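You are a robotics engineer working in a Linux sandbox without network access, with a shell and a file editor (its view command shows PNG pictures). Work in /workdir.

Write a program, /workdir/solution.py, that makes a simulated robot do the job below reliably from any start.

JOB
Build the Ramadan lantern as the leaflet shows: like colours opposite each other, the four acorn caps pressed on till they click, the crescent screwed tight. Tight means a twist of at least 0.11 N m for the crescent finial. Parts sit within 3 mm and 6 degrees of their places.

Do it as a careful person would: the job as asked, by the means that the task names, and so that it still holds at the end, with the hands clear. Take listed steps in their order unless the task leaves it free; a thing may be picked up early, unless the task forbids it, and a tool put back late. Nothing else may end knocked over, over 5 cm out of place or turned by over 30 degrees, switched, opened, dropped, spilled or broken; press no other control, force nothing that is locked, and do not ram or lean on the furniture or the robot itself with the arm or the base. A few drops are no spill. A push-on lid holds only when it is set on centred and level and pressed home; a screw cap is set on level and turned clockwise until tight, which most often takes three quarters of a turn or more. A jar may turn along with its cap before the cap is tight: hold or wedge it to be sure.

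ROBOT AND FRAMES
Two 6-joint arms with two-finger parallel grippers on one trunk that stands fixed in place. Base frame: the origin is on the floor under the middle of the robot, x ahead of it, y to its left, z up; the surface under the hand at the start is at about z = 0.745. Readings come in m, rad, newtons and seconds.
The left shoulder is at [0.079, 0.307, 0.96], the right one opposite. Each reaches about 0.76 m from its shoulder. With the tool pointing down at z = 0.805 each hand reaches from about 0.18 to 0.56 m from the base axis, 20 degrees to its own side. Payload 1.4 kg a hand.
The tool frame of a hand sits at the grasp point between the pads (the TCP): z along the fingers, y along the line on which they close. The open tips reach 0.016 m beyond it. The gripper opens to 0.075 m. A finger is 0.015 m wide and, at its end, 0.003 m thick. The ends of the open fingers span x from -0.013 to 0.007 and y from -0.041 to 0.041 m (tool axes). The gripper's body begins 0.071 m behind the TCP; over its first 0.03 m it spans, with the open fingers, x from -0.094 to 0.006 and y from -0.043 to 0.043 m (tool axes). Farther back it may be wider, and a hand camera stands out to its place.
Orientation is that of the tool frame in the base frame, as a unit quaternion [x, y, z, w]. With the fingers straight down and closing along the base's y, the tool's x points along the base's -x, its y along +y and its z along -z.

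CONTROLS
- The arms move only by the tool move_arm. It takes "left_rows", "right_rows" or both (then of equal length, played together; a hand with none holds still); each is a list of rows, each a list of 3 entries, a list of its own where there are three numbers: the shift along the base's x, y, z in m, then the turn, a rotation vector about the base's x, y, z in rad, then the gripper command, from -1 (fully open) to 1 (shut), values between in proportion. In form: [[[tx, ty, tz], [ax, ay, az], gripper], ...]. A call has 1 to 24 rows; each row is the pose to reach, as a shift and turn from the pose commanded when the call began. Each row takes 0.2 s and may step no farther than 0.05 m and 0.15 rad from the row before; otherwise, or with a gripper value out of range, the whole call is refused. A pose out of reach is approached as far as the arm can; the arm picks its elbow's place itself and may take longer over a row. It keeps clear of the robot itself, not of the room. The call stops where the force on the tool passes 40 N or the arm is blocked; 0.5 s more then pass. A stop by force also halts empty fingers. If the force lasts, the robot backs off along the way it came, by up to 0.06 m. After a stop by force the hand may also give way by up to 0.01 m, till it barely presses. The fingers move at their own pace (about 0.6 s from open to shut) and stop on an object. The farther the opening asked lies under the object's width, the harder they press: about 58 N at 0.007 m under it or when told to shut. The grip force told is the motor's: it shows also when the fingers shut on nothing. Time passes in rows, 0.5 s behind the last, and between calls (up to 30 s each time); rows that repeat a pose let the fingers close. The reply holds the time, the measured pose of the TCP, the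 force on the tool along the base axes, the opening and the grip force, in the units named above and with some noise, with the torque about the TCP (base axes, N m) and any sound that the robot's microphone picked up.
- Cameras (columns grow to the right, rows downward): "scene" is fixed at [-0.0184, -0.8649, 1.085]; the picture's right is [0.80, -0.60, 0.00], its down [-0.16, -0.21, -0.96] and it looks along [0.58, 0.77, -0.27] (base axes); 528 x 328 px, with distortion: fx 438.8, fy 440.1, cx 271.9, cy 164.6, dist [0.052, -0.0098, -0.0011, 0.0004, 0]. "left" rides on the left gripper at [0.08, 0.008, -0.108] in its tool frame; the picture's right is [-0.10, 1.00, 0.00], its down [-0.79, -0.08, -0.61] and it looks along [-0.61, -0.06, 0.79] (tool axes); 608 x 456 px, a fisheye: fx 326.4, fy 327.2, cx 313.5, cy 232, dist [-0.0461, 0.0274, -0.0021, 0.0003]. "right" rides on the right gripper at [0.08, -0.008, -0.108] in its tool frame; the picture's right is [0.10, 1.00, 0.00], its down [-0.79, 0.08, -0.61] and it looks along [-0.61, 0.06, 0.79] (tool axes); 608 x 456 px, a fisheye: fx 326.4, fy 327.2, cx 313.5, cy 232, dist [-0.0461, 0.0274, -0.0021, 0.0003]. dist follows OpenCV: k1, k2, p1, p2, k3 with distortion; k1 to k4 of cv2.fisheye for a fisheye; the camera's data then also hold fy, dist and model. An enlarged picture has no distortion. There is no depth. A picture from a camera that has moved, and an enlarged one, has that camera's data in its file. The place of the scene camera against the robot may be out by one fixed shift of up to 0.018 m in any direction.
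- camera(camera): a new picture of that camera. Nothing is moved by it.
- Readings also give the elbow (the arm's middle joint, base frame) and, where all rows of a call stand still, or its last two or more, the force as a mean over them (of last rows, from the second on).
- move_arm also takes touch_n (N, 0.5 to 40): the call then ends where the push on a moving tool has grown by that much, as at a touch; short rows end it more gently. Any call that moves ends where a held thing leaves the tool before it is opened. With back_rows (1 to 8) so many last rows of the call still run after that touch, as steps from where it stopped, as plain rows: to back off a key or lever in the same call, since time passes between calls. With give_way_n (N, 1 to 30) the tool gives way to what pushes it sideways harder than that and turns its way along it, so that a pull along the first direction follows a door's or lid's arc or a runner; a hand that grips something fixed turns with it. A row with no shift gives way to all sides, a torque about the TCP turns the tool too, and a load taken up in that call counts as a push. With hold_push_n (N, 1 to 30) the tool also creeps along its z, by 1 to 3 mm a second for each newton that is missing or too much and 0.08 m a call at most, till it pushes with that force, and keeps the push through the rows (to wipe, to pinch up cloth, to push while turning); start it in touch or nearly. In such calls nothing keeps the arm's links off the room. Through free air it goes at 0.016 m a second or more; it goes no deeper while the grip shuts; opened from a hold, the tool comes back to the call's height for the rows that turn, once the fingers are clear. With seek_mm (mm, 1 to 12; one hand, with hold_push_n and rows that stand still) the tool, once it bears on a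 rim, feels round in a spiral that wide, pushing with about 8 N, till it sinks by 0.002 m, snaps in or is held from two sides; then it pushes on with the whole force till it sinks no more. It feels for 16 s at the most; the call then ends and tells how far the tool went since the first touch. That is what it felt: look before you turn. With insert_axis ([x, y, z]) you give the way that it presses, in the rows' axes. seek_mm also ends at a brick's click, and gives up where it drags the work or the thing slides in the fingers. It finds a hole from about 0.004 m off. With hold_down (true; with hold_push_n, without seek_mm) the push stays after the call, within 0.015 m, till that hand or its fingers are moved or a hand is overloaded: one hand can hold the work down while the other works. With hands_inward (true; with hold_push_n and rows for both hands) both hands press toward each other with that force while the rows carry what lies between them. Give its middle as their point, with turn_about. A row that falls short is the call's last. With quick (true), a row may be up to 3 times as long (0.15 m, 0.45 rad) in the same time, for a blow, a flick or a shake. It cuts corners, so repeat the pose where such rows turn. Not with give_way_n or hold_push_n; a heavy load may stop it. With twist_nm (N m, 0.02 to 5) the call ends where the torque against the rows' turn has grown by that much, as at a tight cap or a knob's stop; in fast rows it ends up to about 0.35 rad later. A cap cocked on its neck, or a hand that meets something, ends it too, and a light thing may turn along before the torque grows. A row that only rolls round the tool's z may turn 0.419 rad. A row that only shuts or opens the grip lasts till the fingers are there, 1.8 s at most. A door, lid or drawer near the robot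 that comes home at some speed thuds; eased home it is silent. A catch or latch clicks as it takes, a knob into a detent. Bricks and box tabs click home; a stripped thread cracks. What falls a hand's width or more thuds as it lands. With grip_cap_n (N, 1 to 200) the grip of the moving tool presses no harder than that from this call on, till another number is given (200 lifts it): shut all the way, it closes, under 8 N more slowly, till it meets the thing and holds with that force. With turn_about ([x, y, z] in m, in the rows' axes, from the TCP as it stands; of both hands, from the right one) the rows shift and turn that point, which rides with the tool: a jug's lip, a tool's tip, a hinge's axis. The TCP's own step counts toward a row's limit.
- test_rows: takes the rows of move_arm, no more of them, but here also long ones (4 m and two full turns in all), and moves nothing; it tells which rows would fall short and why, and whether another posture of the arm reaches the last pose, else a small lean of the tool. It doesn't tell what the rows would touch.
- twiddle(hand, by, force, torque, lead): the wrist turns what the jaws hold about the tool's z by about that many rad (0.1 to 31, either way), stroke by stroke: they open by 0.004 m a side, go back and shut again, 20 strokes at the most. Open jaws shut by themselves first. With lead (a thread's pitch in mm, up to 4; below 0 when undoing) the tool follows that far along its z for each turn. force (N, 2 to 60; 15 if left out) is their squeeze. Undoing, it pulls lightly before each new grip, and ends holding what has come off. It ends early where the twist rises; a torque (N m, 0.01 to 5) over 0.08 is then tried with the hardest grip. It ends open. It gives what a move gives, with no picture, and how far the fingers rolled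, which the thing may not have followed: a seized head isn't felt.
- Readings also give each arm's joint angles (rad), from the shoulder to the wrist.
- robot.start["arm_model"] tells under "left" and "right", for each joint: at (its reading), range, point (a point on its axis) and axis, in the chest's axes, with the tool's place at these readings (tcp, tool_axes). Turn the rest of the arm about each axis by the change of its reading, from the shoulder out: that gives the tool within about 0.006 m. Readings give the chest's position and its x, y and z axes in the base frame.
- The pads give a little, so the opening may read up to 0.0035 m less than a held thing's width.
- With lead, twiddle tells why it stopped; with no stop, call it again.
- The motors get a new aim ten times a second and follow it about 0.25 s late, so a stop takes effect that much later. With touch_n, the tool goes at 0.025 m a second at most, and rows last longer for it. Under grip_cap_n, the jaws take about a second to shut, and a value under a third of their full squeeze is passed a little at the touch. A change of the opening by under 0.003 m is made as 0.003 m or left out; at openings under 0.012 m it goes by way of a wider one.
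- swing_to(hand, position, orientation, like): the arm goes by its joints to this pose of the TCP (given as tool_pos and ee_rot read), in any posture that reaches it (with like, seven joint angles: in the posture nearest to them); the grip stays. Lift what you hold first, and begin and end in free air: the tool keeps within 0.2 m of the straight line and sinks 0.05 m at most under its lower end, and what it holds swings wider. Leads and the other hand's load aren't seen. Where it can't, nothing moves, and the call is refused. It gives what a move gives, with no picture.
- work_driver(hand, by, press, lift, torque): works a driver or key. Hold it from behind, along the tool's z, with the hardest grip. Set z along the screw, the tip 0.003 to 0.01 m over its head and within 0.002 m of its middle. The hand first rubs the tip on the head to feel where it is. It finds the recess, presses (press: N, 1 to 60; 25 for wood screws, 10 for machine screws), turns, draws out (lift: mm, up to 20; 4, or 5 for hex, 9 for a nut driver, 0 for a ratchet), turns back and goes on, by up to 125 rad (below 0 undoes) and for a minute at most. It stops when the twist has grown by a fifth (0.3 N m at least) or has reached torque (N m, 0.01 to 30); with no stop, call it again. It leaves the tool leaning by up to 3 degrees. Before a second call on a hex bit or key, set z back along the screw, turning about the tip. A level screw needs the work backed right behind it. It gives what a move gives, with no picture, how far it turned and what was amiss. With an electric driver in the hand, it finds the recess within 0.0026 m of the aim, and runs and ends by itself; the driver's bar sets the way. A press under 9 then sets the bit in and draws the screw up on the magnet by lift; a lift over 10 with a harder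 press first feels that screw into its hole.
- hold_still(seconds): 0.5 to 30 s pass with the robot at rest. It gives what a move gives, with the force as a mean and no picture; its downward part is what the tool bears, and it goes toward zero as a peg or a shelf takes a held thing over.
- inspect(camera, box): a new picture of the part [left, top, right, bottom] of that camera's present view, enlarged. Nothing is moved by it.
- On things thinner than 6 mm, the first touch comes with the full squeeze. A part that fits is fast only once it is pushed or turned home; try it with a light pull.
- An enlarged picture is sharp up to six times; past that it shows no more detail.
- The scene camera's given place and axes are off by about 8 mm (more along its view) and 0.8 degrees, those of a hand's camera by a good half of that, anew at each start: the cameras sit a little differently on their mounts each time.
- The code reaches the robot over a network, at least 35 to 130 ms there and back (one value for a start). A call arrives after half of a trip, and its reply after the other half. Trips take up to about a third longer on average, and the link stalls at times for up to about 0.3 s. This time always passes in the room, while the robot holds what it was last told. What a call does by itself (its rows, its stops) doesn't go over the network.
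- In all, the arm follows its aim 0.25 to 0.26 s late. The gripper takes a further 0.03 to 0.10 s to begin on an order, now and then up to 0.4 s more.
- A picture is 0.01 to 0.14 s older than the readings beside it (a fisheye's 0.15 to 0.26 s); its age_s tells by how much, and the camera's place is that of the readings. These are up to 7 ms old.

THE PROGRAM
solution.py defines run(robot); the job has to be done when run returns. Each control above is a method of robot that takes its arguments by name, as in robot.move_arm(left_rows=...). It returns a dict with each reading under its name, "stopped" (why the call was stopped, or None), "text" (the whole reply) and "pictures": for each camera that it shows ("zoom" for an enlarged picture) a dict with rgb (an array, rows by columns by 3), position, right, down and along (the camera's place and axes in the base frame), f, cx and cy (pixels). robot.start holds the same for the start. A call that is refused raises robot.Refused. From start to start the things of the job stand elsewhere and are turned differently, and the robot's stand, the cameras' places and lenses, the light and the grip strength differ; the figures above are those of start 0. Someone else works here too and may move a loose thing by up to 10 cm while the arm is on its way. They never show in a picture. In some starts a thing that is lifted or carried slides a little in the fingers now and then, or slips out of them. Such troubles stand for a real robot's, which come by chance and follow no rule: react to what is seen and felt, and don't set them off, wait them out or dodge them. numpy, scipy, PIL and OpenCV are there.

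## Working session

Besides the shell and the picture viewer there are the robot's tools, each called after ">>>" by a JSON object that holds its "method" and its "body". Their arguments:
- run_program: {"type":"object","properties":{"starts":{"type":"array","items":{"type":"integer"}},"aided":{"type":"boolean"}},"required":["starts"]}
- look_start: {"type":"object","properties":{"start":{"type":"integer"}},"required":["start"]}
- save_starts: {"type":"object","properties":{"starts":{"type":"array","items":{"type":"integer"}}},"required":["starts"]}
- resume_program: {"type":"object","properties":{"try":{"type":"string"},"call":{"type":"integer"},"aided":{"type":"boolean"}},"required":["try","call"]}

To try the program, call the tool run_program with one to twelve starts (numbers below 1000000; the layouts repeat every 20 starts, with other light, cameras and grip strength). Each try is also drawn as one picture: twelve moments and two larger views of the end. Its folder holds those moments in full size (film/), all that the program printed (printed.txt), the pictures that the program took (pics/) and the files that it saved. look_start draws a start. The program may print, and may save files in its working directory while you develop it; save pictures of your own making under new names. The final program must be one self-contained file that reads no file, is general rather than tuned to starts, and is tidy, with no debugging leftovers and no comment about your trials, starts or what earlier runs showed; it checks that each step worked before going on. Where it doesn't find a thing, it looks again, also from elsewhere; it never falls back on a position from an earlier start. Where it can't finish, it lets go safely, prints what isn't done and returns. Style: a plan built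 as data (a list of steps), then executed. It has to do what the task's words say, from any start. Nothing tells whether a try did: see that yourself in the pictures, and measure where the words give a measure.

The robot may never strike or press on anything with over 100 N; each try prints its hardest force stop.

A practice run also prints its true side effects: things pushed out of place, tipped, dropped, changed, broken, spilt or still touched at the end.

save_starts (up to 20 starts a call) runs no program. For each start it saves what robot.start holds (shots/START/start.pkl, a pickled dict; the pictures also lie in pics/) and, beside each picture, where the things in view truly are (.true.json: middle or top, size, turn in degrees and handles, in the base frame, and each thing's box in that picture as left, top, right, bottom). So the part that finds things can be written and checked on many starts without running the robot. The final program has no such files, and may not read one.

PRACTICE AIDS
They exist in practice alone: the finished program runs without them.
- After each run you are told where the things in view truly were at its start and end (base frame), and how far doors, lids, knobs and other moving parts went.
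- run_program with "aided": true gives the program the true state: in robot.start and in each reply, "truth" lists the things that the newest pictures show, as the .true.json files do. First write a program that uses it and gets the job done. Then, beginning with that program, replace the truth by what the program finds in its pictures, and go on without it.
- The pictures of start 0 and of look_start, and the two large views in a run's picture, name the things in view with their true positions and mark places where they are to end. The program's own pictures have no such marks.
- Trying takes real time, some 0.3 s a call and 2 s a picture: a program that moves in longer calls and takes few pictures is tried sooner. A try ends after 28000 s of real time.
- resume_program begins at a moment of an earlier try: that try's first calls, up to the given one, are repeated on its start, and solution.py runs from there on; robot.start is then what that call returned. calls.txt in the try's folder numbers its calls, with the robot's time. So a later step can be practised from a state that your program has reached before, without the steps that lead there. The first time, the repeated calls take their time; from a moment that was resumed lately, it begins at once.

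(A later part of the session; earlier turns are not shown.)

```bash
cd /workdir && sed -n 1796,2460p solution.py
```

```text
class Handler(Bench):
    """Picks parts up, carries them and sets them down."""

    # choosing holds

    def holds(self, grips, poses, moves, without=(), among=None, slack=0.0):
        """The best hold for each arm and grip on a part in one of these poses."""
        found = []
        for arm in self.arms:
            obstacles = self.obstacles(arm, without)
            found += [best_hold(arm, grip, poses, moves, obstacles, slack, self.misses[grip] + self.whim * self.random.random(len(poses)))
                      for grip in grips if among is None or any(hold.arm is arm and hold.grip is grip for hold in among)]
        return [hold for hold in found if hold]

    def lift_for(self, thing):
        """How far a thing has to be lifted to be free."""
        if thing is not self.perched:
            return PICK_HEIGHT
        return max(PICK_HEIGHT, TABLE_Z + (ROD_TIP + 20) * MM - apply(thing.pose, thing.kind.shape.corners)[:, 2].min())

    def takes(self, thing, among=None, awkward=AWKWARD):
        """The holds by which a thing can be taken up.

        In an awkward place these may be rough ones; in a tight one, such as brush its neighbours or a tray's rim.
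        """
        kind = thing.kind
        there = kind.alike(thing.pose), lifts(self.lift_for(thing))
        if among:
            return self.holds(kind.grips, *there, among=among)
        for without, slack in (((), 0.0), ((), 2.5 * MM), (self.table.rims, 2.5 * MM)):
            found = self.holds(kind.grips, *there, without, slack=slack)
            least = min((hold.cost for hold in found), default=np.inf)
            if least >= awkward and abs(thing.pose[2, 2]) < 0.5:
                rough = self.holds(kind.rough_grips, *there, without, slack=slack)
                found = [hold for hold in rough if hold.cost + hold.grip.cost < least] or found
            if found:
                return found
        return []

    def free_spots(self, thing, arms):
        """Flat places with much room around them and within easy reach of the arms, best first."""
        places = np.mgrid[0.2:0.6:0.01, -0.55:0.55:0.01].reshape(2, -1).T
        radius = np.ptp(thing.kind.shape.corners, axis=0).max() / 2
        places = places[self.table.holds(places, radius + 0.04)]
        places = np.c_[places, self.table.floor(places)]
        flat = np.vstack([apply(pose, shape.skin) for shape, pose in self.fixtures])
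        tall = np.vstack([apply(pose, shape.skin) for shape, pose in self.bodies(without=[thing])])
        edge, room = (cKDTree(points[:, :2]).query(places[:, :2])[0] - radius for points in (flat, tall))
        reach = np.max([np.linalg.norm(places[:, :2] - arm.model.stand[:2, 3], axis=1) for arm in arms], axis=0)
        merit = np.minimum(room, 0.09) + 0.3 * np.minimum(edge, 0.05) - 0.4 * np.abs(reach - 0.33)
        spots = []
        for index in sorted(np.flatnonzero((edge > 0.012) & (room > 0.02)), key=lambda index: -merit[index]):
            if len(spots) < 3 and all(np.linalg.norm(places[index] - spot) > 0.06 for spot in spots):
                spots.append(places[index])
        return spots

    def plan_detour(self, thing, takes, gives):
        """The best way to set a thing down so that it can be taken for its goal, as (cost, take, put)."""
        kind, best, arm = thing.kind, NO_PAIR, min(takes, key=lambda hold: hold.cost).arm
        for spot in self.free_spots(thing, [arm] if any(give.arm is arm for give in gives) else self.arms):
            for pose in kind.ways_to_rest(spot):
                there = kind.grips, kind.alike(pose), lifts(PICK_HEIGHT), [thing]
                onward = best_pair(self.holds(*there, gives), gives)[0]
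                if onward < best[0]:
                    cost, take, put = best_pair(takes, self.holds(*there, takes))
                    best = min(best, (cost + onward, take, put), key=lambda plan: plan[0])
            if best[1]:
                break
        return best

    # the hand's work

    def grasp(self, thing, doubt, take):
        """Shuts the fingers on a thing, whose pose has that covariance, after a second look from just above it.

        Returns the pose that the tool was to have.
        """
        arm, kind = take.arm, thing.kind
        self.go(arm, shift(z=PICK_HEIGHT) @ take.tool, take.grip.opening)
        picture = arm.look(surroundings(kind.shape, thing.pose, 6 * MM))
        roots = np.linalg.cholesky(doubt + ARM_DRIFT), spread_about(shift(*thing.middle), thing.pose, (4, 4, 2), (3, 3, 6))
        fit = likeliest(picture, kind.shape, thing.pose, roots, self.bodies(without=[thing]), kind.colour)
        if fit.quality < GOOD_FIT:
            raise Lost(f"the {kind.name} has moved")
        tool = fit.pose @ inverse(thing.pose) @ take.tool
        thing.pose = fit.pose
        if self.reach_down(arm, tool, 16 * MM, 12 * MM) > 2.5 * MM:
            tool = self.sidestep(arm, tool, take.grip.fingers, self.obstacles(arm, [thing]))
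        self.shut(arm, take.grip, kind)
        return tool

    def sidestep(self, arm, tool, fingers, obstacles):
        """Gets a finger off an edge on which it may stand, pushing the part along if need be. Returns the tool's new pose."""
        level = tool @ turn(Y, np.arctan2(-tool[2, 0], -tool[2, 2]))
        poses = level @ SIDESTEPS @ inverse(level) @ tool
        tool = max(poses[arm.model.room(poses) > 0], key=lambda pose: min(obstacles.clearance(fingers, pose), 3 * MM), default=tool)
        arm.glide(tool, 2 * MM)
        return tool

    def pick(self, thing, fit, take):
        """Takes up a thing that has just been examined."""
        arm, kind = take.arm, thing.kind
        tool = self.grasp(thing, 2 * fit.covariance, take)
        missed = difference(inverse(arm.tool) @ tool, np.eye(4))
        arm.way_out = tool[2, 3] + self.lift_for(thing)
        self.loose.remove(thing)
        arm.held = Thing(kind, nudged(np.eye(4), missed * [1, 0, 1, 0, 1, 0]) @ inverse(take.grip.pose))
        arm.origin, arm.weight, arm.weight_at = thing.pose, kind.weight, arm.held.middle
        self.withdraw(arm)
        if not take.grip.rough:
            self.check_hold(arm)

    def clasp(self, hold, kind, height):
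        """Shuts the fingers on a piece of the lantern, coming down from that height. Returns the pose that the tool was to have."""
        arm, before = hold.arm, self.lantern
        hover = shift(z=height) @ hold.tool
        backs = np.array([0.1, 0] if hover[2, 2] > -0.7 else [0])   # from close by, a much tilted hand sees too little
        arm.gap = hold.grip.opening
        self.go_to_best(self.go, arm, arm.model.joints(shift(*np.outer(-hover[:2, 2], backs)) @ hover), backs)
        tool = self.sight_lantern(arm)[0] @ inverse(before) @ hold.tool
        self.reach_down(arm, tool, height - 18 * MM, 3.5 * MM)
        self.shut(arm, hold.grip, kind)
        return tool

    def unclasp(self, arm):
        arm.relax()
        arm.set_gap(arm.grip.opening)
        self.withdraw(arm)

    def reach_down(self, arm, tool, height, leeway):
        """Brings the open fingers straight down to a pose, having settled at that height over it. Returns how far over it they stay."""
        arm.way_out = arm.aim[2, 3]
        arm.settle(shift(z=height) @ tool, 1.8 * MM)
        for _ in range(3):
            arm.glide(tool, 4 * MM)
            off = difference(arm.tool, tool)[:3]
            if np.linalg.norm(off) < 1.8 * MM:
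                break
        if off[2] > leeway or np.linalg.norm(off[:2]) > 5 * MM + 0.5 * off[2].clip(0):
            raise Lost("something is in the fingers' way")
        return off[2]

    def shut(self, arm, grip, kind):
        arm.grip = grip
        arm.set_gap(0, 2)
        if not grip.closed_on(arm.width):
            self.misses[grip] += 1
            raise Lost(f"the fingers missed the {kind.name}")

    def withdraw(self, arm):
        """Lifts the hand straight out from among the things."""
        if arm.way_out is not None:
            arm.glide(shift(z=arm.way_out - arm.aim[2, 3]) @ arm.aim, 7 * MM, 1)
        arm.way_out = None

    def check_hold(self, arm):
        """Sees how the part sits in the fingers; it may have slid down in them."""
        kind, pose = arm.held.kind, arm.tool @ arm.held.pose
        if arm.width > EMPTY:
            picture = arm.look(np.vstack([surroundings(kind.shape, shift(z=-drop) @ pose, 8 * MM) for drop in (0, SLIDES[0])]))
            guess = picture.tool @ arm.held.pose
            pads = shift(*apply(picture.tool, arm.grip.pad * UP)) @ turn(Z, np.arctan2(-picture.tool[0, 1], picture.tool[1, 1]))
            roots = [spread_about(pads, guess, *sizes) for sizes in (((0.6, 0.4, 0.5), (0.4, 0.5, 0.4)), ((2.5, 0.7, 4), (1.5, 8, 1.5)))]
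            unclear = kind.flat or len(picture.edges(kind.shape, guess)[0]) < 70   # seen edge on or end on, a slide does not show
            roots, slides = (roots[:1], ()) if unclear else (roots, SLIDES)
            fit = likeliest(picture, kind.shape, guess, roots, self.bodies(), kind.colour, slides)
            if fit.quality > GOOD_FIT:
                arm.held.pose = inverse(picture.tool) @ fit.pose
            if fit.quality > GOOD_FIT or unclear and arm.grip.closed_on(arm.width):
                return
        raise Lost(f"the {kind.name} is not in the fingers as it should be")

    def watch_hold(self, arm):
        """Has the other arm see how a flat part hangs over the lantern, since the hand's own camera sees it edge on."""
        kind, watcher = arm.held.kind, self.other(arm)
        lantern, hand = self.sight_lantern(arm)[0], (gripper_shape(arm.width), arm.tool)
        pose = arm.tool @ arm.held.pose
        target = (kind.middle(pose) + apply(lantern, 0.1 * UP)) / 2
        with self.avoiding((arm.shape, arm.tool), (FOREARM, arm.model.frames(arm.joints)[2])):
            postures = self.viewpoints(watcher, target, (0.28, 0.38), (5, 55), 25)
            tools = watcher.model.tool(postures)
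            facing = np.abs(unit((tools @ watcher.model.mount)[:, :3, 3] - target) @ pose[:3, 1])
            both = np.vstack([surroundings(kind.shape, pose, 12 * MM), apply(lantern, BASE.shape.corners)])
            try:
                self.go_to_best(self.move, watcher, postures, facing.clip(max=0.7) - 0.1 * np.abs(postures - watcher.joints).max(1))
                seen, picture = self.sight_lantern(watcher, both, [hand])
            finally:
                self.move(watcher, high_pose(watcher, *PARKING))
        change = seen @ inverse(lantern)
        roots = [spread_about(change @ arm.tool, change @ pose, (size, 0.8, size), (0.6, 2 * size, 0.6)) for size in (2, 4)]
        fit = likeliest(picture, kind.shape, change @ pose, roots, self.bodies() + [hand], kind.colour, SLIDES)
        if fit.quality < GOOD_FIT:
            raise Lost(f"the {kind.name} is not in the fingers as it should be")
        arm.held.pose = inverse(change @ arm.tool) @ fit.pose

    def carry(self, arm, poses, moves, height):
        """Carries the held part to that height over the easiest of these poses, and returns this pose."""
        grip = replace(arm.grip, pose=inverse(arm.held.pose))
        hold = best_hold(arm, grip, poses, moves, self.obstacles(arm), 3 * MM)
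        if hold is None:
            raise Trouble(f"the {arm.held.kind.name} cannot be set down as it is held")
        self.go(arm, shift(z=height) @ hold.tool)
        arm.way_out = arm.aim[2, 3]
        return hold.pose

    def feelers(self, tool):
        """A pose of the tool, and then poses a little aside of it."""
        across = unit(tool[:2, 1])
        return [shift(*(ahead * across[::-1] * [1, -1] + aside * across) * MM) @ tool for ahead, aside in FEELERS]

    def feel_down(self, arm, tool, rim, depth, tries=None):
        """Sets the held part lightly on a rim, that high over its seat, till it sinks by the depth.

        Where it does not, it is wiggled, then lifted and set on a little aside. Returns the seat that it has found.
        """
        for number, place in enumerate(self.feelers(tool)[:tries]):
            if number:
                arm.glide(shift(z=rim + HOVER) @ place, 2 * MM, 6)
            goal = shift(z=rim - depth) @ place
            arm.glide(goal, 2 * MM, 5, LIGHT_PUSH)
            if arm.tool[2, 3] > goal[2, 3]:
                arm.shake_through(WIGGLE @ goal, 4)
            if arm.tool[2, 3] < goal[2, 3] and np.linalg.norm(difference(arm.tool, goal)[:2]) < 5.5 * MM:
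                return place
        raise Trouble(f"the {arm.held.kind.name} does not go in")

    def release(self, arm):
        """Lets the held part go where it is and lifts the hand off. Returns the part as a loose thing."""
        thing = Thing(arm.held.kind, arm.tool @ arm.held.pose)
        width = 2 * np.abs(apply(arm.held.pose, thing.kind.shape.corners)[:, 1]).max()
        arm.weight = 0.0
        arm.glide(arm.tool, rest=3)
        arm.set_gap(max(width + 10 * MM, arm.grip.opening) if width < 0.05 else arm.grip.opening)
        arm.held = None
        self.loose.append(thing)
        self.withdraw(arm)
        return thing

    def put_down(self, arm, poses):
        """Sets the held part on the table in one of these poses, and returns it as a loose thing."""
        tool = self.carry(arm, poses, lifts(PICK_HEIGHT), PICK_HEIGHT) @ inverse(arm.held.pose)
        arm.settle(shift(z=26 * MM) @ tool, 1.5 * MM)
        for height in (12, -2):
            arm.glide(shift(z=height * MM) @ tool, 2 * MM, 5, LIGHT_PUSH)
            if arm.tool[2, 3] > arm.aim[2, 3] + 1 * MM:
                break
        return self.release(arm)

    def set_aside(self, arm):
        """Puts the held part down wherever there is room. A pane, which does not stand by itself, goes back into its rack."""
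        kind = arm.held.kind
        if kind.flat:
            tool = self.carry(arm, kind.alike(arm.origin), lifts(PICK_HEIGHT), PICK_HEIGHT) @ inverse(arm.held.pose)
            arm.settle(shift(z=RACK_HEIGHT * MM + HOVER) @ tool)
            arm.glide(self.feel_down(arm, tool, RACK_HEIGHT * MM, 7 * MM), 3 * MM, 4, LIGHT_PUSH)
            return self.release(arm)
        poses = [kind.alike(pose) for spot in self.free_spots(arm.held, [arm]) for pose in kind.ways_to_rest(spot)]
        return self.put_down(arm, np.reshape(poses, (-1, 4, 4)))

    def fetch(self, kind, poses, moves):
        """Gets a part of that kind into a hand so that it can be brought to one of the poses."""
        things = [thing for thing in ([self.perched] if self.perched else self.loose) if thing.kind is kind]
        if not things:
            raise Lost(f"no {kind.name} is in view")
        gives = self.holds(kind.grips, poses, moves, things)
        if not gives:
            raise Trouble(f"the place of the {kind.name} is out of reach")
        thing = min(things, key=lambda thing: min(best_pair(self.takes(thing, gives), gives)[0], 10 + self.random.random()))
        for moved in range(4):
            fit = self.locate(thing)
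            takes = self.takes(thing, awkward=np.inf if moved else AWKWARD)
< truncated lines 272-357 >
...le will be looked for at its seat."""
        self.look_round()
        if step.kind and not self.holder and not self.perched:
            if sum(thing.kind is step.kind for thing in self.loose + self.built) < step.kind.count:
                self.loose.append(Thing(step.kind, self.lantern @ step.seat))

    def stand_back(self):
        """Puts down what the hands still hold, and parks them."""
        self.free_hands()
        if self.holder:
            self.set_aside(self.holder)
        if self.active:
            self.park(self.active)

    def free_hands(self):
        """Gets the hands out from among the things after a mishap. Returns whether a part has been dropped."""
        dropped = False
        for arm in self.arms:
            if arm.held and arm.width < EMPTY:
                arm.held, arm.weight, dropped = None, 0.0, True
            if arm.way_out is not None:
                arm.relax()
                if not arm.held and not arm.gap:
                    arm.set_gap(max(arm.grip.opening, arm.width + 10 * MM))
                self.withdraw(arm)
            if not arm.command_known:
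                arm.take_command()
        return dropped

    def look_over(self, step):
        self.get_bearings()

    # the base

    def plan_drag(self):
        """How to draw the base to a handier pose, as (hold on a rod, the rod's shift); None if there is little to gain."""
        obstacles = self.obstacles(self.arms[0], [BASE])
        least = min(obstacles.clearance(BASE.shape, self.lantern) - 1.5 * MM, 4 * MM)
        pulls = np.mgrid[-0.24:0.1:0.01, -0.16:0.17:0.01].reshape(2, -1).T
        options = []
        for pose in BASE.alike(self.lantern):
            takes = self.holds(BASE.grips, pose[None], lifts(0.08))
            moves, askew = drawn(pose, pulls)
            misses = unhandiness(moves @ pose).mean(0) + 0.012 * askew
            useful = (misses < unhandiness(pose) - 0.015) & (askew < 1.5) & self.table.holds((moves[0] @ pose)[:, :3, 3], 0.09)
            options += [(miss, pull, takes) for miss, pull in zip(misses[useful], pulls[useful]) if takes]
        for _, pull, takes in sorted(options, key=lambda option: option[0]):
            pose = takes[0].pose
            moves = drawn(pose, np.linspace(pull, pull / 6, 6))[0]
            gaps = (obstacles.clearance(BASE.shape, each) for each in np.concatenate(moves @ pose))
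            if next(gaps) > 10 * MM and all(gap > least for gap in gaps):
                moves = np.concatenate([lifts(0.08) @ moves[0, 0], moves[0, 1:]])
                take = best_pair(takes, self.holds(BASE.grips, pose[None], moves, [BASE], takes))[1]
                if take:
                    return take, pull
        return None

    def slide_base(self, step):
        """Draws the base by one of its rods to where both hands reach all of it."""
        for _ in range(4):
            plan = self.plan_drag()
            if plan is None:
                break
            self.drag(*plan)
        self.lantern = turned_like(self.lantern, np.eye(4))

    def drag(self, take, pull):
        """Shifts the rod, with the hand turning as the base is likely to swing."""
        arm, before = take.arm, self.lantern
        tool = self.clasp(take, BASE, 0.08)
        moves = drawn(tool @ inverse(take.grip.pose), np.linspace(0, pull, int(np.linalg.norm(pull) / (5 * MM)) + 2))[0][0]
        arm.glide(tool, rest=0, push=BASE_FRICTION * unit([*pull, 0]))
        try:
            arm.shake_through(moves @ tool, 3)
        finally:
            arm.relax()
            self.lantern = levelled(arm.tool @ inverse(take.tool) @ before, TABLE_Z)
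        arm.set_gap(24 * MM)
        self.withdraw(arm)
        self.locate_lantern(arm, [self.lantern])

    # the parts

    def line_up(self, step, seats, twist=0.0):
        """Fetches the part and brings it just over one of the seats, so that the hand can still turn it clockwise by the twist.

        Returns the arm, and its tool's pose with the part seated.
        """
        seats = np.concatenate([step.kind.alike(seat) for seat in seats])
        moves = np.concatenate([lifts(step.clear * MM), [about(self.lantern[:3, 3], turn(Z, -twist))]])
        if not self.holder:
            self.fetch(step.kind, self.lantern @ seats, moves)
        arm = self.holder
        seat = inverse(self.lantern) @ self.carry(arm, self.lantern @ seats, moves, step.clear * MM)
        self.check_hold(arm)
        if step.kind.flat:
            self.watch_hold(arm)
        for within in (2.5, 0.9):
            tool = self.sight_lantern(arm)[0] @ seat @ inverse(arm.held.pose)
            if arm.aim[2, 3] - tool[2, 3] > (step.entries[0] + 40) * MM:
                arm.settle(shift(z=(step.clear - 12) * MM) @ tool, 2 * MM)
            arm.settle(shift(z=step.entries[0] * MM + HOVER) @ tool, within * MM)
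            if within > 1:
                self.check_hold(arm)
        return arm, tool

    def insert(self, step):
        """Puts a part into its seat from above."""
        if self.perched and self.seated(step):
            return
        arm, tool = self.line_up(step, [step.seat])
        for entry in step.entries:
            if arm.aim[2, 3] - tool[2, 3] > (entry + 8) * MM:
                arm.glide(shift(z=(entry + 2) * MM) @ tool, 5 * MM, 2)
            tool = self.feel_down(arm, tool, entry * MM, min(3.5, entry / 2) * MM, None if entry == step.entries[0] else 1)
        if step.entries[-1] > 6:
            arm.glide(shift(z=2 * MM) @ tool, 5 * MM, 0, LIGHT_PUSH)
            self.feel_down(arm, tool, 4 * MM, 1.5 * MM, 1)
        self.release(arm)
        self.check_seat(arm, step)

    def perch(self, step):
        """Stands a cap loosely on its rod, or on the handiest bare one if the hand that picks it up cannot reach its own."""
        bare = [rod for rod in turn(Z, np.arange(4) * np.pi / 2) @ step.seat if not self.taken(rod)]
        arm, tool = self.line_up(step, [step.seat] if self.perched or self.within_reach(step) else bare)
        self.feel_down(arm, tool, step.entries[0] * MM, 3.5 * MM)
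        self.release(arm)

    def stands_on_pin(self, step):
        """Looks whether the part stands upright on its pin, and returns the part's pose in the lantern's frame if it does."""
        if self.perched and not self.holder:
            fit = self.locate(self.perched)
            pose = inverse(self.sight_lantern(self.active)[0]) @ fit.pose
            off = apply(inverse(step.seat), step.kind.middle(pose)) - step.kind.centre
            if np.linalg.norm(off[:2]) < 5 * MM and off[2] < (step.entries[0] + 1) * MM and pose[2, 2] > 0.9:
                return pose
        return None

    def onto_pin(self, step, put_on):
        """Has the part put on till it is seen to stand on its pin, and returns its pose in the lantern's frame."""
        pose = self.stands_on_pin(step)
        for _ in range(2):
            if pose is None:
                put_on(step)
                pose = self.stands_on_pin(step)
        if pose is None:
            raise Trouble(f"the {step.kind.name} does not stay on its pin")
        return pose

    def press_on(self, step):
        """Stands a cap on its rod, takes it anew from above and presses it down till it clicks."""
        for arm in self.arms:
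            arm.heard = ""
        self.onto_pin(step, self.perch)
        holds = self.holds(PRESSING_GRIPS, self.lantern @ CAP.alike(step.seat), lifts(PICK_HEIGHT), [self.perched])
        if not holds:
            raise Trouble(f"the {step.kind.name} cannot be reached from above")
        hold = min(holds, key=lambda hold: hold.cost + hold.grip.cost)
        arm = hold.arm
        tool = self.clasp(replace(hold, pose=shift(z=2 * MM) @ hold.pose), CAP, PICK_HEIGHT)
        try:
            for force in PRESS_FORCES:
                if not self.clicked:
                    arm.glide(shift(z=-2 * MM) @ tool, rest=2, push=-force * UP)
            arm.glide(arm.aim, rest=0)
        finally:
            if self.clicked:
                self.book(step)
            self.unclasp(arm)
        if self.perched:
            raise Trouble(f"the {step.kind.name} does not click")

    @property
    def clicked(self):
        heard = " ".join(arm.heard for arm in self.arms)
        return heard.count("snap") + heard.count("click") > heard.count("pop")

    def taken(self, seat):
        return any(np.allclose(seat[:3, 3], thing.pose[:3, 3]) for thing in self.built)

    def within_reach(self, step):
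        """Whether the arm that has the part, or is nearest to it, can easily bring it to its seat."""
        arms = [self.holder] if self.holder else [self.nearest_arm(thing.middle) for thing in self.loose if thing.kind is step.kind]
        holds = self.holds(SIDE_GRIPS, self.lantern @ step.kind.alike(step.seat), lifts(step.clear * MM))
        return any(hold.arm in arms and hold.cost < 1.8 for hold in holds)

    def screw_on(self, step):
        """Stands the crescent on its stud and turns it clockwise, stroke by stroke, till a fresh grip finds it tight."""
        pose = self.onto_pin(step, self.start_thread)
        yaw, height = yaw_of(pose), pose[2, 3] - step.seat[2, 3]
        for _ in range(MOST_STROKES):
            turned, stopped = self.stroke(shift(z=np.clip(height, 0, 5 * MM)) @ step.seat @ turn(Z, yaw))
            yaw, height = yaw - turned, height - PITCH * turned / (2 * np.pi)
            if stopped and turned < 12 * DEG and self.seated(replace(step, seat=step.seat @ turn(Z, yaw))):
                return
        raise Trouble(f"the {step.kind.name} does not get tight")

    def start_thread(self, step):
        """Sets the crescent on its stud with a wiggle and a little turn, till a light pull shows that the thread has caught."""
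        arm, tool = self.line_up(step, [step.seat, step.seat @ turn(Z, DOME.period)], FIRST_TURN)
        for place in self.feelers(tool):
            arm.glide(shift(z=step.entries[0] * MM + HOVER) @ place, 2 * MM, 4)
            goal = shift(z=(step.entries[0] - 3) * MM) @ place
            arm.glide(goal, 2 * MM, 5, LIGHT_PUSH)
            turns = about(apply(goal, arm.held.pose[:3, 3]), turn(Z, np.linspace(0, -FIRST_TURN, len(WIGGLE))))
            arm.shake_through(WIGGLE @ turns @ goal, 4)
            rest = arm.tool
            arm.glide(shift(z=rest[2, 3] + 6 * MM - goal[2, 3]) @ arm.aim, 2 * MM, 6)
            if arm.tool[2, 3] < rest[2, 3] + 3 * MM:
                arm.glide(rest, 2 * MM, 5, LIGHT_PUSH)
                return self.release(arm)
        raise Trouble(f"the {step.kind.name} does not catch on its thread")

    def stroke(self, pose):
        """Turns the crescent, which has that pose on the lantern, as far as a hand can.

        Returns how far it has gone, and whether the twist has stopped it.
        """
        poses, thing = self.lantern @ CRESCENT.alike(pose), self.perched
        for angle in np.arange(150, 29, -15) * DEG:
            turns = about(poses[0, :3, 3], turn(Z, np.linspace(0, -angle, 7)))
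            holds = self.holds(TURNING_GRIPS, poses, np.concatenate([turns, shift(z=PICK_HEIGHT) @ turns[[0, -1]]]), [thing])
            if holds:
                break
        else:
            raise Trouble("no hand can turn the crescent")
        hold = min(holds, key=lambda hold: hold.cost + hold.grip.cost)
        arm = hold.arm
        tool = self.clasp(hold, CRESCENT, PICK_HEIGHT)
        try:
            arm.glide(tool, rest=3, push=2 * LIGHT_PUSH)
            axis = (tool @ inverse(hold.grip.pose))[:3, 3]
            stopped = arm.twist(about(axis, turn(Z, -np.arange(0, angle, STROKE_STEP))) @ tool, TIGHT)
        finally:
            turned = -difference(arm.tool, tool)[5]
            thing.pose = self.lantern @ pose @ turn(Z, -turned)
            self.unclasp(arm)
        return turned, stopped

    def seated(self, step):
        """Looks from another place whether the part on the lantern sits in its seat after all."""
        self.locate(self.perched)
        try:
            self.check_seat(self.active, step)
        except Trouble:
            return False
        return True

    def check_seat(self, arm, step):
        """Makes sure that the part which has been let go sits in its seat."""
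        thing = self.perched
        lantern, picture = self.sight_lantern(arm)
        seat = min(lantern @ step.kind.alike(step.seat), key=lambda pose: np.abs(pose - thing.pose).sum())
        roots = spread(0.5, 0.5, 0.4, 1), spread(1.5, 4, 2, 3)
        fit = likeliest(picture, step.kind.shape, seat, roots, self.bodies(without=[thing]), step.kind.colour)
        off = difference(fit.pose, seat)
        if fit.quality < GOOD_FIT or np.linalg.norm(off[:2]) > 3 * MM or off[2] > 2.5 * MM:
            raise Trouble(f"the {step.kind.name} does not sit in its place")
        self.book(step)

    def book(self, step):
        self.loose.remove(self.perched)
        self.built.append(Thing(step.kind, step.seat))


# ---------------------------------------------------------------------------- the plan

def seat(x, y, z, yaw=0):
    return shift(x * MM, y * MM, z * MM) @ turn(Z, yaw * DEG)


CORNERS = square(ROD_OFFSET)[[0, 3, 1, 2]]   # the far ones first
SIDES = ((RED_PANE, ROD_OFFSET, 0, 90), (RED_PANE, -ROD_OFFSET, 0, 90), (GREEN_PANE, 0, -ROD_OFFSET, 0), (GREEN_PANE, 0, ROD_OFFSET, 0))

PLAN = [
    Step("look over the table", Builder.look_over),
    Step("draw the base within reach", Builder.slide_base),
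    Step("set the candle holder into the base", Builder.insert, HOLDER, seat(0, 0, 11.5), (5.5,), 128),
    Step("stand the candle in the holder", Builder.insert, CANDLE, seat(0, 0, 14.5), (15,), 125),
    *[Step(f"slide pillar {number} over its rod", Builder.insert, PILLAR, seat(x, y, 11.5), (107.5, 5.5), 128)
      for number, (x, y) in enumerate(CORNERS, 1)],
    *[Step(f"slide a {kind.name} into the grooves", Builder.insert, kind, seat(x, y, 17, yaw), (89.5,), 122)
      for kind, x, y, yaw in SIDES],
    Step("lay the top plate over the rods", Builder.insert, TOP, seat(0, 0, 106.5), (12.5,), 36),
    *[Step(f"press acorn cap {number} onto its rod", Builder.press_on, CAP, seat(x, y, 109.5), (9.5,), 34)
      for number, (x, y) in enumerate(CORNERS, 1)],
    Step("set the dome into the collar", Builder.insert, DOME, seat(0, 0, 113.5), (9,), 36),
    Step("screw the crescent onto the dome", Builder.screw_on, CRESCENT, seat(0, 0, 178.9), (7.8,), 28),
]


def run(robot):
    builder = Builder(robot)
    for number, step in enumerate(PLAN):
        try:
            builder.carry_out(step)
        except Trouble as trouble:
            print(f"Giving up, since {trouble}. Not done:", *[left.text for left in PLAN[number:]], sep="\n- ")
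            break
    else:
        print("The lantern is built.")
    for _ in range(3):
        try:
            return builder.stand_back()
        except Trouble as trouble:
            print(f"While clearing the hands: {trouble}")
```

```bash
cd /workdir && sed -n 728,926p solution.py; sed -n 1,36p solution.py; ls dev
```

```text
ROWS_PER_CALL = 24
UP, NO_PUSH = np.array([0.0, 0.0, 1.0]), np.zeros(3)


class Arm:
    """One arm with its camera. It is commanded by joint angles and steered by true poses of the tool."""

    def __init__(self, robot, name):
        self.robot, self.name = robot, name
        self.side = 1 if name == "right" else -1
        self.shoulder = shift(SHOULDER_X, -self.side * SHOULDER_Y, SHOULDER_Z)
        self.note(robot.start)
        self.lens = robot.start["pictures"][name]
        self.model = ArmModel(self.shoulder, inverse(self.nominal(self.joints)) @ camera_pose(self.lens))
        self.goal = self.command = self.joints
        self.command_known = False
        self.gap = FULL_GAP
        self.lag = USUAL_LAG
        self.push = NO_PUSH
        self.weight, self.weight_at = 0.0, np.zeros(3)
        self.wood = USUAL_WOOD
        self.heard = ""
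        self.held = None         # the part in the hand, with its pose in the tool's frame
        self.grip = None         # how it was taken
        self.origin = None       # the pose that it was taken from
        self.way_out = None      # while the hand is down among things: the height at which it is free again

    def nominal(self, joints):
        """The tool pose as the robot itself reckons it."""
        return self.shoulder @ joint_frames(joints)[-1]

    def note(self, reply):
        """Keeps a reply's readings; the tool's position makes the rounded joint angles finer."""
        q = reply[f"{self.name}_joint angles"]
        joints = np.array([self.side * q[0], q[1], q[3], q[4], self.side * (q[5] - np.pi / 2), self.side * q[6]])
        places = self.nominal(joints + np.vstack([np.zeros(6), 1e-5 * np.eye(6)]))[:, :3, 3]
        slopes = (places[1:] - places[0]).T / 1e-5
        miss = reply[f"{self.name}_tool_pos"] - places[0]
        self.joints = joints + slopes.T @ np.linalg.solve(slopes @ slopes.T + 0.1 * np.eye(3), miss)
        self.width = reply[f"{self.name}_grip_width"]
        self.reply = reply

    @property
    def tool(self):
        return self.model.tool(self.joints, self.command - self.joints)

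    @property
    def aim(self):
        """The pose at which the tool is meant to be."""
        return self.model.tool(self.goal)

    @property
    def shape(self):
        """The hand with what it holds."""
        if self.held:
            return gripper_shape(self.width).add(self.held.kind.shape, self.held.pose)
        return gripper_shape(max(self.gap, self.width))

    def take_command(self):
        """Makes the robot's commanded pose a known one, at the arm's present posture. Needs free air."""
        pose = self.nominal(self.joints)
        try:
            reply = self.robot.swing_to(hand=self.name, position=pose[:3, 3].tolist(),
                                        orientation=Rotation.from_matrix(pose[:3, :3]).as_quat().tolist())
        except self.robot.Refused:
            return
        self.goal = self.command = self.joints
        self.command_known = not reply["stopped"]
        self.note(reply)

    def play(self, commands, **options):
        """Sends joint commands, one a row. Returns why the robot stopped, or None."""
        grip = float(np.clip(1 - 2 * self.gap / FULL_GAP, -1, 1))
        for first in range(0, len(commands), ROWS_PER_CALL):
            batch = np.array(commands[first:first + ROWS_PER_CALL])
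            changes = difference(self.nominal(batch), self.nominal(self.command))
            rows = [[change[:3].tolist(), change[3:].tolist(), grip] for change in changes]
            try:
                self.note(self.robot.move_arm(**{f"{self.name}_rows": rows}, **options))
            except self.robot.Refused as refusal:
                self.goal = self.joints
                return f"the move was refused ({refusal})"
            self.heard += str(self.reply.get("heard", ""))
            short = "out of reach" in self.reply["text"]
            stop = self.reply["stopped"] or ("it fell short" if short and np.abs(batch[-1] - self.joints).max() > 0.04 else None)
            self.command_known &= not (stop or short)
            self.command = batch[-1]
            if stop:
                self.goal = self.command = self.joints
                return stop
        return None

    def follow(self, postures, push=NO_PUSH, swing=0.0):
        """Goes through the postures, a row each, bearing the load and pushing with a force."""
        lead = strain_for(postures, self.weight * UP, self.weight_at) + strain_for(postures, push, np.zeros(3))
        self.goal = postures[-1]
        stop = self.play(postures + lead + swing - self.lag)
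        if stop:
            raise Trouble(f"the {self.name} arm was stopped: {stop}")

    def travel(self, postures, speed=1.0):
        """A brisk move through free air, in rows as long as is allowed, easing in and out."""
        corners = np.vstack([self.goal, postures])
        fine = np.vstack([corners[:1]] + [np.linspace(a, b, 13)[1:] for a, b in zip(corners, corners[1:])])
        poses = self.nominal(fine)
        steps = difference(poses[1:], poses[:-1])
        effort = np.maximum(np.linalg.norm(steps[:, :3], axis=1) / 0.044, np.linalg.norm(steps[:, 3:], axis=1) / 0.13)
        done = np.r_[0, np.cumsum(effort / speed + 1e-9)]
        shares = np.r_[0.5, np.ones(max(0, int(np.ceil(done[-1] - 1.2)))), 0.5, 0.2]
        marks = np.cumsum(shares) / shares.sum() * done[-1]
        self.follow(np.stack([np.interp(marks, done, fine[:, j]) for j in range(6)], 1))

    def shake_through(self, poses, rest=0, push=None):
        """Follows the poses, a row each, and stays on the last for some rows more. The push changes gradually.

        The commands swing to and fro across the joints' friction, so that no joint sticks short of its goal.
        """
        postures = self.model.joints(np.concatenate([poses, np.repeat(poses[-1:], rest + 1, 0)]))
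        if joint_room(postures).min() < -0.01:
            raise Trouble(f"a pose is out of the {self.name} arm's reach")
        swing = np.r_[np.full(len(poses), 1.25), np.linspace(1.3, 0.6, rest), 0]
        swing = np.outer(swing * (-1) ** np.arange(len(swing))[::-1], FRICTION_BAND)
        swing += 0.5 * np.abs(FRICTION_BAND) * np.tanh(np.diff(postures, axis=0, prepend=[self.goal]) / 0.003)
        before, self.push = self.push, self.push if push is None else push
        ramp = (np.arange(1, len(swing) + 1) / max(1, np.linalg.norm(self.push - before) / 1.5)).clip(max=1)
        self.follow(postures, before + np.outer(ramp, self.push - before), swing)

    def glide(self, goal, step=5 * MM, rest=7, push=NO_PUSH):
        """An exact move on a straight line."""
        change = difference(goal, self.aim)
        count = max(np.linalg.norm(change[:3]) / step, np.linalg.norm(change[3:]) / min(0.08, 8 * step),
                    np.linalg.norm(push - self.push) / 1.5 - rest)
        self.shake_through(between(self.aim, goal, int(count) + 1), rest, push)

    def settle(self, goal, within=1.0 * MM, step=8 * MM):
        """Brings the tool to a pose in free air, and learns how far the joints rest from their commands."""
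        for _ in range(3):
            self.glide(goal, step, rest=8)
            off, late = difference(self.tool, goal)[:3], self.joints - self.goal
            if off[2] > 11 * MM:
                self.lag = USUAL_LAG
                raise Lost(f"something is under the {self.name} hand")
            self.lag = (self.lag + 0.15 * late + 0.6 * (late - late.clip(-0.006, 0.006))).clip(-0.018, 0.018)
            if np.linalg.norm(off * [1, 1, 0.5]) < within:
                return

    def twist(self, poses, torque):
        """Turns through the poses, a row each. Returns whether the torque against the turn has grown by that much."""
        postures = self.model.joints(poses)
        lead = strain_for(postures, self.push, np.zeros(3))
        lead += 0.7 * np.abs(FRICTION_BAND) * np.tanh(np.diff(postures, axis=0, prepend=postures[:1]) / 0.001)
        self.goal = postures[-1]
        stop = self.play(postures + lead - self.lag, twist_nm=torque)
        if stop and "twist" not in stop and "torque" not in stop:
            raise Trouble(f"the {self.name} arm was stopped: {stop}")
        return bool(stop)

    def relax(self):
        """Takes all push off the tool, where it stands."""
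        self.goal, self.push = self.joints, NO_PUSH
        self.play(np.linspace(self.command, self.joints, int(np.abs(self.joints - self.command).max() / 0.03) + 2)[1:])

    def set_gap(self, gap, rows=1):
        self.gap = float(np.clip(gap, 0, FULL_GAP))
        self.play([self.command] * rows)

    def look(self, points=None):
        """A picture; given world points, an enlarged one of the part of the view that holds them."""
        if points is None:
            shot = self.robot.camera(camera=self.name)["pictures"][self.name]
        else:
            pixels = Picture(self.lens, self.model, self.joints, 0.0, self.gap).project(points)
            size = np.array(self.lens["rgb"].shape[1::-1])
            low, high = pixels.min(0).clip(0, size), pixels.max(0).clip(0, size)
            half = np.clip((high - low).max() / 2, 60, 200)
            centre = ((low + high) / 2).clip(half, size - half)
            box = np.r_[centre - half, centre + half].astype(int).tolist()
            shot = self.robot.inspect(camera=self.name, box=box)["pictures"]["zoom"]
        joints = solve_joints(inverse(self.shoulder) @ camera_pose(shot) @ inverse(self.model.nominal_mount))
        picture = Picture(shot, self.model, joints, self.command - joints, self.width, self.wood)
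        if points is None:
            self.wood = picture.measure_wood()
        return picture

    def viewpoint(self, target, distance, heading, tilt, lean=0.0, above=10 * DEG):
        """Tool pose(s) that show the target at that distance and that angle above the middle of the picture."""
        frame = tool_frame(heading, tilt, lean)
        sight = self.model.mount @ turn(X, above) @ shift(z=distance)
        return shift(*target) @ frame @ shift(*-np.moveaxis(sight[..., :3, 3], -1, 0))

    def bearing(self, point):
        """The direction from the shoulder to a point."""
        return np.arctan2(point[1] - self.shoulder[1, 3], point[0] - self.shoulder[0, 3])


# ---------------------------------------------------------------------------- calibration

VIEW_NOISE = spread(0.25, 0.25, 0.08, 0.08) ** 2

"""Builds the Ramadan lantern with both arms, guided by the hand cameras.

The job is the list PLAN at the end of this file. Poses are 4 x 4 matrices in metres; the sizes of
the parts and of the gripper are written in millimetres. A part's frame has its origin in the middle
of its underside and z upward, as the part sits in the finished lantern.
"""
import itertools
from collections import Counter
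from contextlib import contextmanager, suppress
from dataclasses import dataclass, field, replace
from functools import cached_property

import cv2
import numpy as np
from scipy import ndimage
from scipy.optimize import least_squares
from scipy.spatial import ConvexHull, cKDTree
from scipy.spatial.transform import Rotation

MM = 1e-3
DEG = np.pi / 180
TABLE_Z = 0.745
X, Y, Z = range(3)


class Trouble(Exception):
    """A step did not come out as it should."""


class Lost(Trouble):
    """A thing is not where it was thought to be."""


class NoWay(Trouble):
    """A hand cannot get to a place."""

__pycache__
at.py
core.py
dg2.py
dry.py
dry2.py
dv.py
ed.py
exp_closeups.py
exp_drag.py
exp_rough.py
fake.py
final_033.py
final_035.py
final_037.py
fresh.py
harness.py
lg
lib0.py
mont.py
reach.py
recal.py
res.py
said
vis0.py
```

```bash
cd /workdir && cat > solution.py <<'E'
def run(robot):
    s = robot.start
    print({k: s[k] for k in ("right_tool_pos", "right_ee_rot", "right_grip_width", "right_ft_force", "left_tool_pos")})

    def shots(tag):
        r = robot.inspect(camera="right", box=[190, 150, 430, 390])
        robot.camera(camera="right")
        r = robot.camera(camera="scene")
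        for t in r.get("truth", []):
            if "cap" in str(t.get("name", "")):
                print(tag, str(t)[:230])
    shots("held")
    r = robot.move_arm(right_rows=[[[0, 0, 0], [0, 0, 0], 0.0]])
    print(r["right_grip_width"], r.get("heard"))
    shots("open")
    r = robot.move_arm(right_rows=[[[0, 0, 0.007 * k], [0, 0, 0], 0.0] for k in (1, 2, 3, 4, 4)])
    print(r["right_tool_pos"], r.get("heard"))
    shots("lifted")
E
```

```text
(no output)
```

>>> {"method": "resume_program", "body": {"try": "038_start80", "call": 583, "aided": true}}

```text
start 80: the program ran to its end; ended at 1261 s after 11 calls; force stops 0; side effects: none; picture: runs/039_start80/film.png
truly, at the start (base frame, m): brass lantern base middle [0.446, -0.078, 0.805], turned -113.0 degrees; grooved pillar middle [0.349, 0.107, 0.797], turned -90.0 degrees; grooved pillar middle [0.413, 0.107, 0.797], turned -90.0 degrees; grooved pillar middle [0.477, 0.107, 0.797], turned -90.0 degrees; grooved pillar middle [0.541, 0.107, 0.797], turned -90.0 degrees; red glass pane middle [0.385, 0.307, 0.794], turned -90.0 degrees; green glass pane middle [0.385, 0.202, 0.794], turned -90.0 degrees; green glass pane middle [0.505, 0.307, 0.794], turned -90.0 degrees; red glass pane middle [0.505, 0.202, 0.794], turned -90.0 degrees; candle holder middle [0.436, -0.394, 0.759], turned 167.0 degrees; battery candle middle [0.374, -0.35, 0.781], turned 69.0 degrees; lantern top plate middle [0.487, -0.303, 0.758], turned -90.0 degrees; lantern dome middle [0.541, -0.486, 0.786], turned -128.0 degrees; acorn cap middle [0.313, -0.367, 0.757], turned 33.0 degrees; acorn cap middle [0.354, -0.397, 0.757], turned 136.0 degrees; acorn cap middle [0.611, -0.35, 0.752],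 turned 13.0 degrees
truly, at the end (base frame, m): brass lantern base middle [0.376, -0.024, 0.805], turned -174.0 degrees; grooved pillar middle [0.411, 0.02, 0.804], turned -174.0 degrees; grooved pillar middle [0.419, -0.06, 0.804], turned -175.0 degrees; grooved pillar middle [0.331, 0.012, 0.804], turned -174.0 degrees; grooved pillar middle [0.339, -0.068, 0.804], turned -174.0 degrees; red glass pane middle [0.415, -0.02, 0.806], turned 96.0 degrees; green glass pane middle [0.379, -0.063, 0.806], turned 6.0 degrees; green glass pane middle [0.371, 0.016, 0.806], turned 6.0 degrees; red glass pane middle [0.335, -0.027, 0.806], turned -84.0 degrees; candle holder middle [0.375, -0.025, 0.766], turned -107.0 degrees; battery candle middle [0.374, -0.024, 0.791], turned 134.0 degrees; lantern top plate middle [0.375, -0.024, 0.86], turned 96.0 degrees; lantern dome middle [0.541, -0.486, 0.786], turned -128.0 degrees; acorn cap middle [0.335, -0.051, 0.862], turned 43.0 degrees; acorn cap middle [0.411, 0.02, 0.865], turned -105.0 degrees; acorn cap middle [0.419, -0.06, 0.865], turned -55.0 degrees
{'right_tool_pos': [0.3289, -0.068, 0.8866], 'right_ee_rot': [-0.439, 0.712, 0.282, 0.47], 'right_grip_width': 0.0133, 'right_ft_force': [-1.4, -1.1, 0.7], 'left_tool_pos': [0.2407, 0.344, 0.9976]}
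held {'name': 'acorn cap', 'centre': [0.336, -0.064, 0.875], 'size': [0.015, 0.015, 0.019], 'yaw': -40.0, 'tilt': 7, 'foot_top_z': [0.865, 0.886]}
held {'name': 'acorn cap', 'centre': [0.411, 0.02, 0.865], 'size': [0.015, 0.015, 0.019], 'yaw': -105.0, 'tilt': 0, 'foot_top_z': [0.855, 0.874]}
held {'name': 'acorn cap', 'centre': [0.419, -0.06, 0.865], 'size': [0.015, 0.015, 0.019], 'yaw': -55.0, 'tilt': 0, 'foot_top_z': [0.855, 0.874]}
0.0373 None
open {'name': 'acorn cap', 'centre': [0.335, -0.051, 0.862], 'size': [0.015, 0.015, 0.019], 'yaw': 43.0, 'tilt': 90, 'foot_top_z': [0.853, 0.871]}
open {'name': 'acorn cap', 'centre': [0.411, 0.02, 0.865], 'size': [0.015, 0.015, 0.019], 'yaw': -105.0, 'tilt': 0, 'foot_top_z': [0.855, 0.874]}
open {'name': 'acorn cap', 'centre': [0.419, -0.06, 0.865], 'size': [0.015, 0.015, 0.019], 'yaw': -55.0, 'tilt': 0, 'foot_top_z': [0.855, 0.874]}
[0.3272, -0.0693, 0.9107] None
lifted {'name': 'acorn cap', 'centre': [0.335, -0.051, 0.862], 'size': [0.015, 0.015, 0.019], 'yaw': 43.0, 'tilt': 90, 'foot_top_z': [0.853, 0.871]}
lifted {'name': 'acorn cap', 'centre': [0.411, 0.02, 0.865], 'size': [0.015, 0.015, 0.019], 'yaw': -105.0, 'tilt': 0, 'foot_top_z': [0.855, 0.874]}
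lifted {'name': 'acorn cap', 'centre': [0.419, -0.06, 0.865], 'size': [0.015, 0.015, 0.019], 'yaw': -55.0, 'tilt': 0, 'foot_top_z': [0.855, 0.874]}
```

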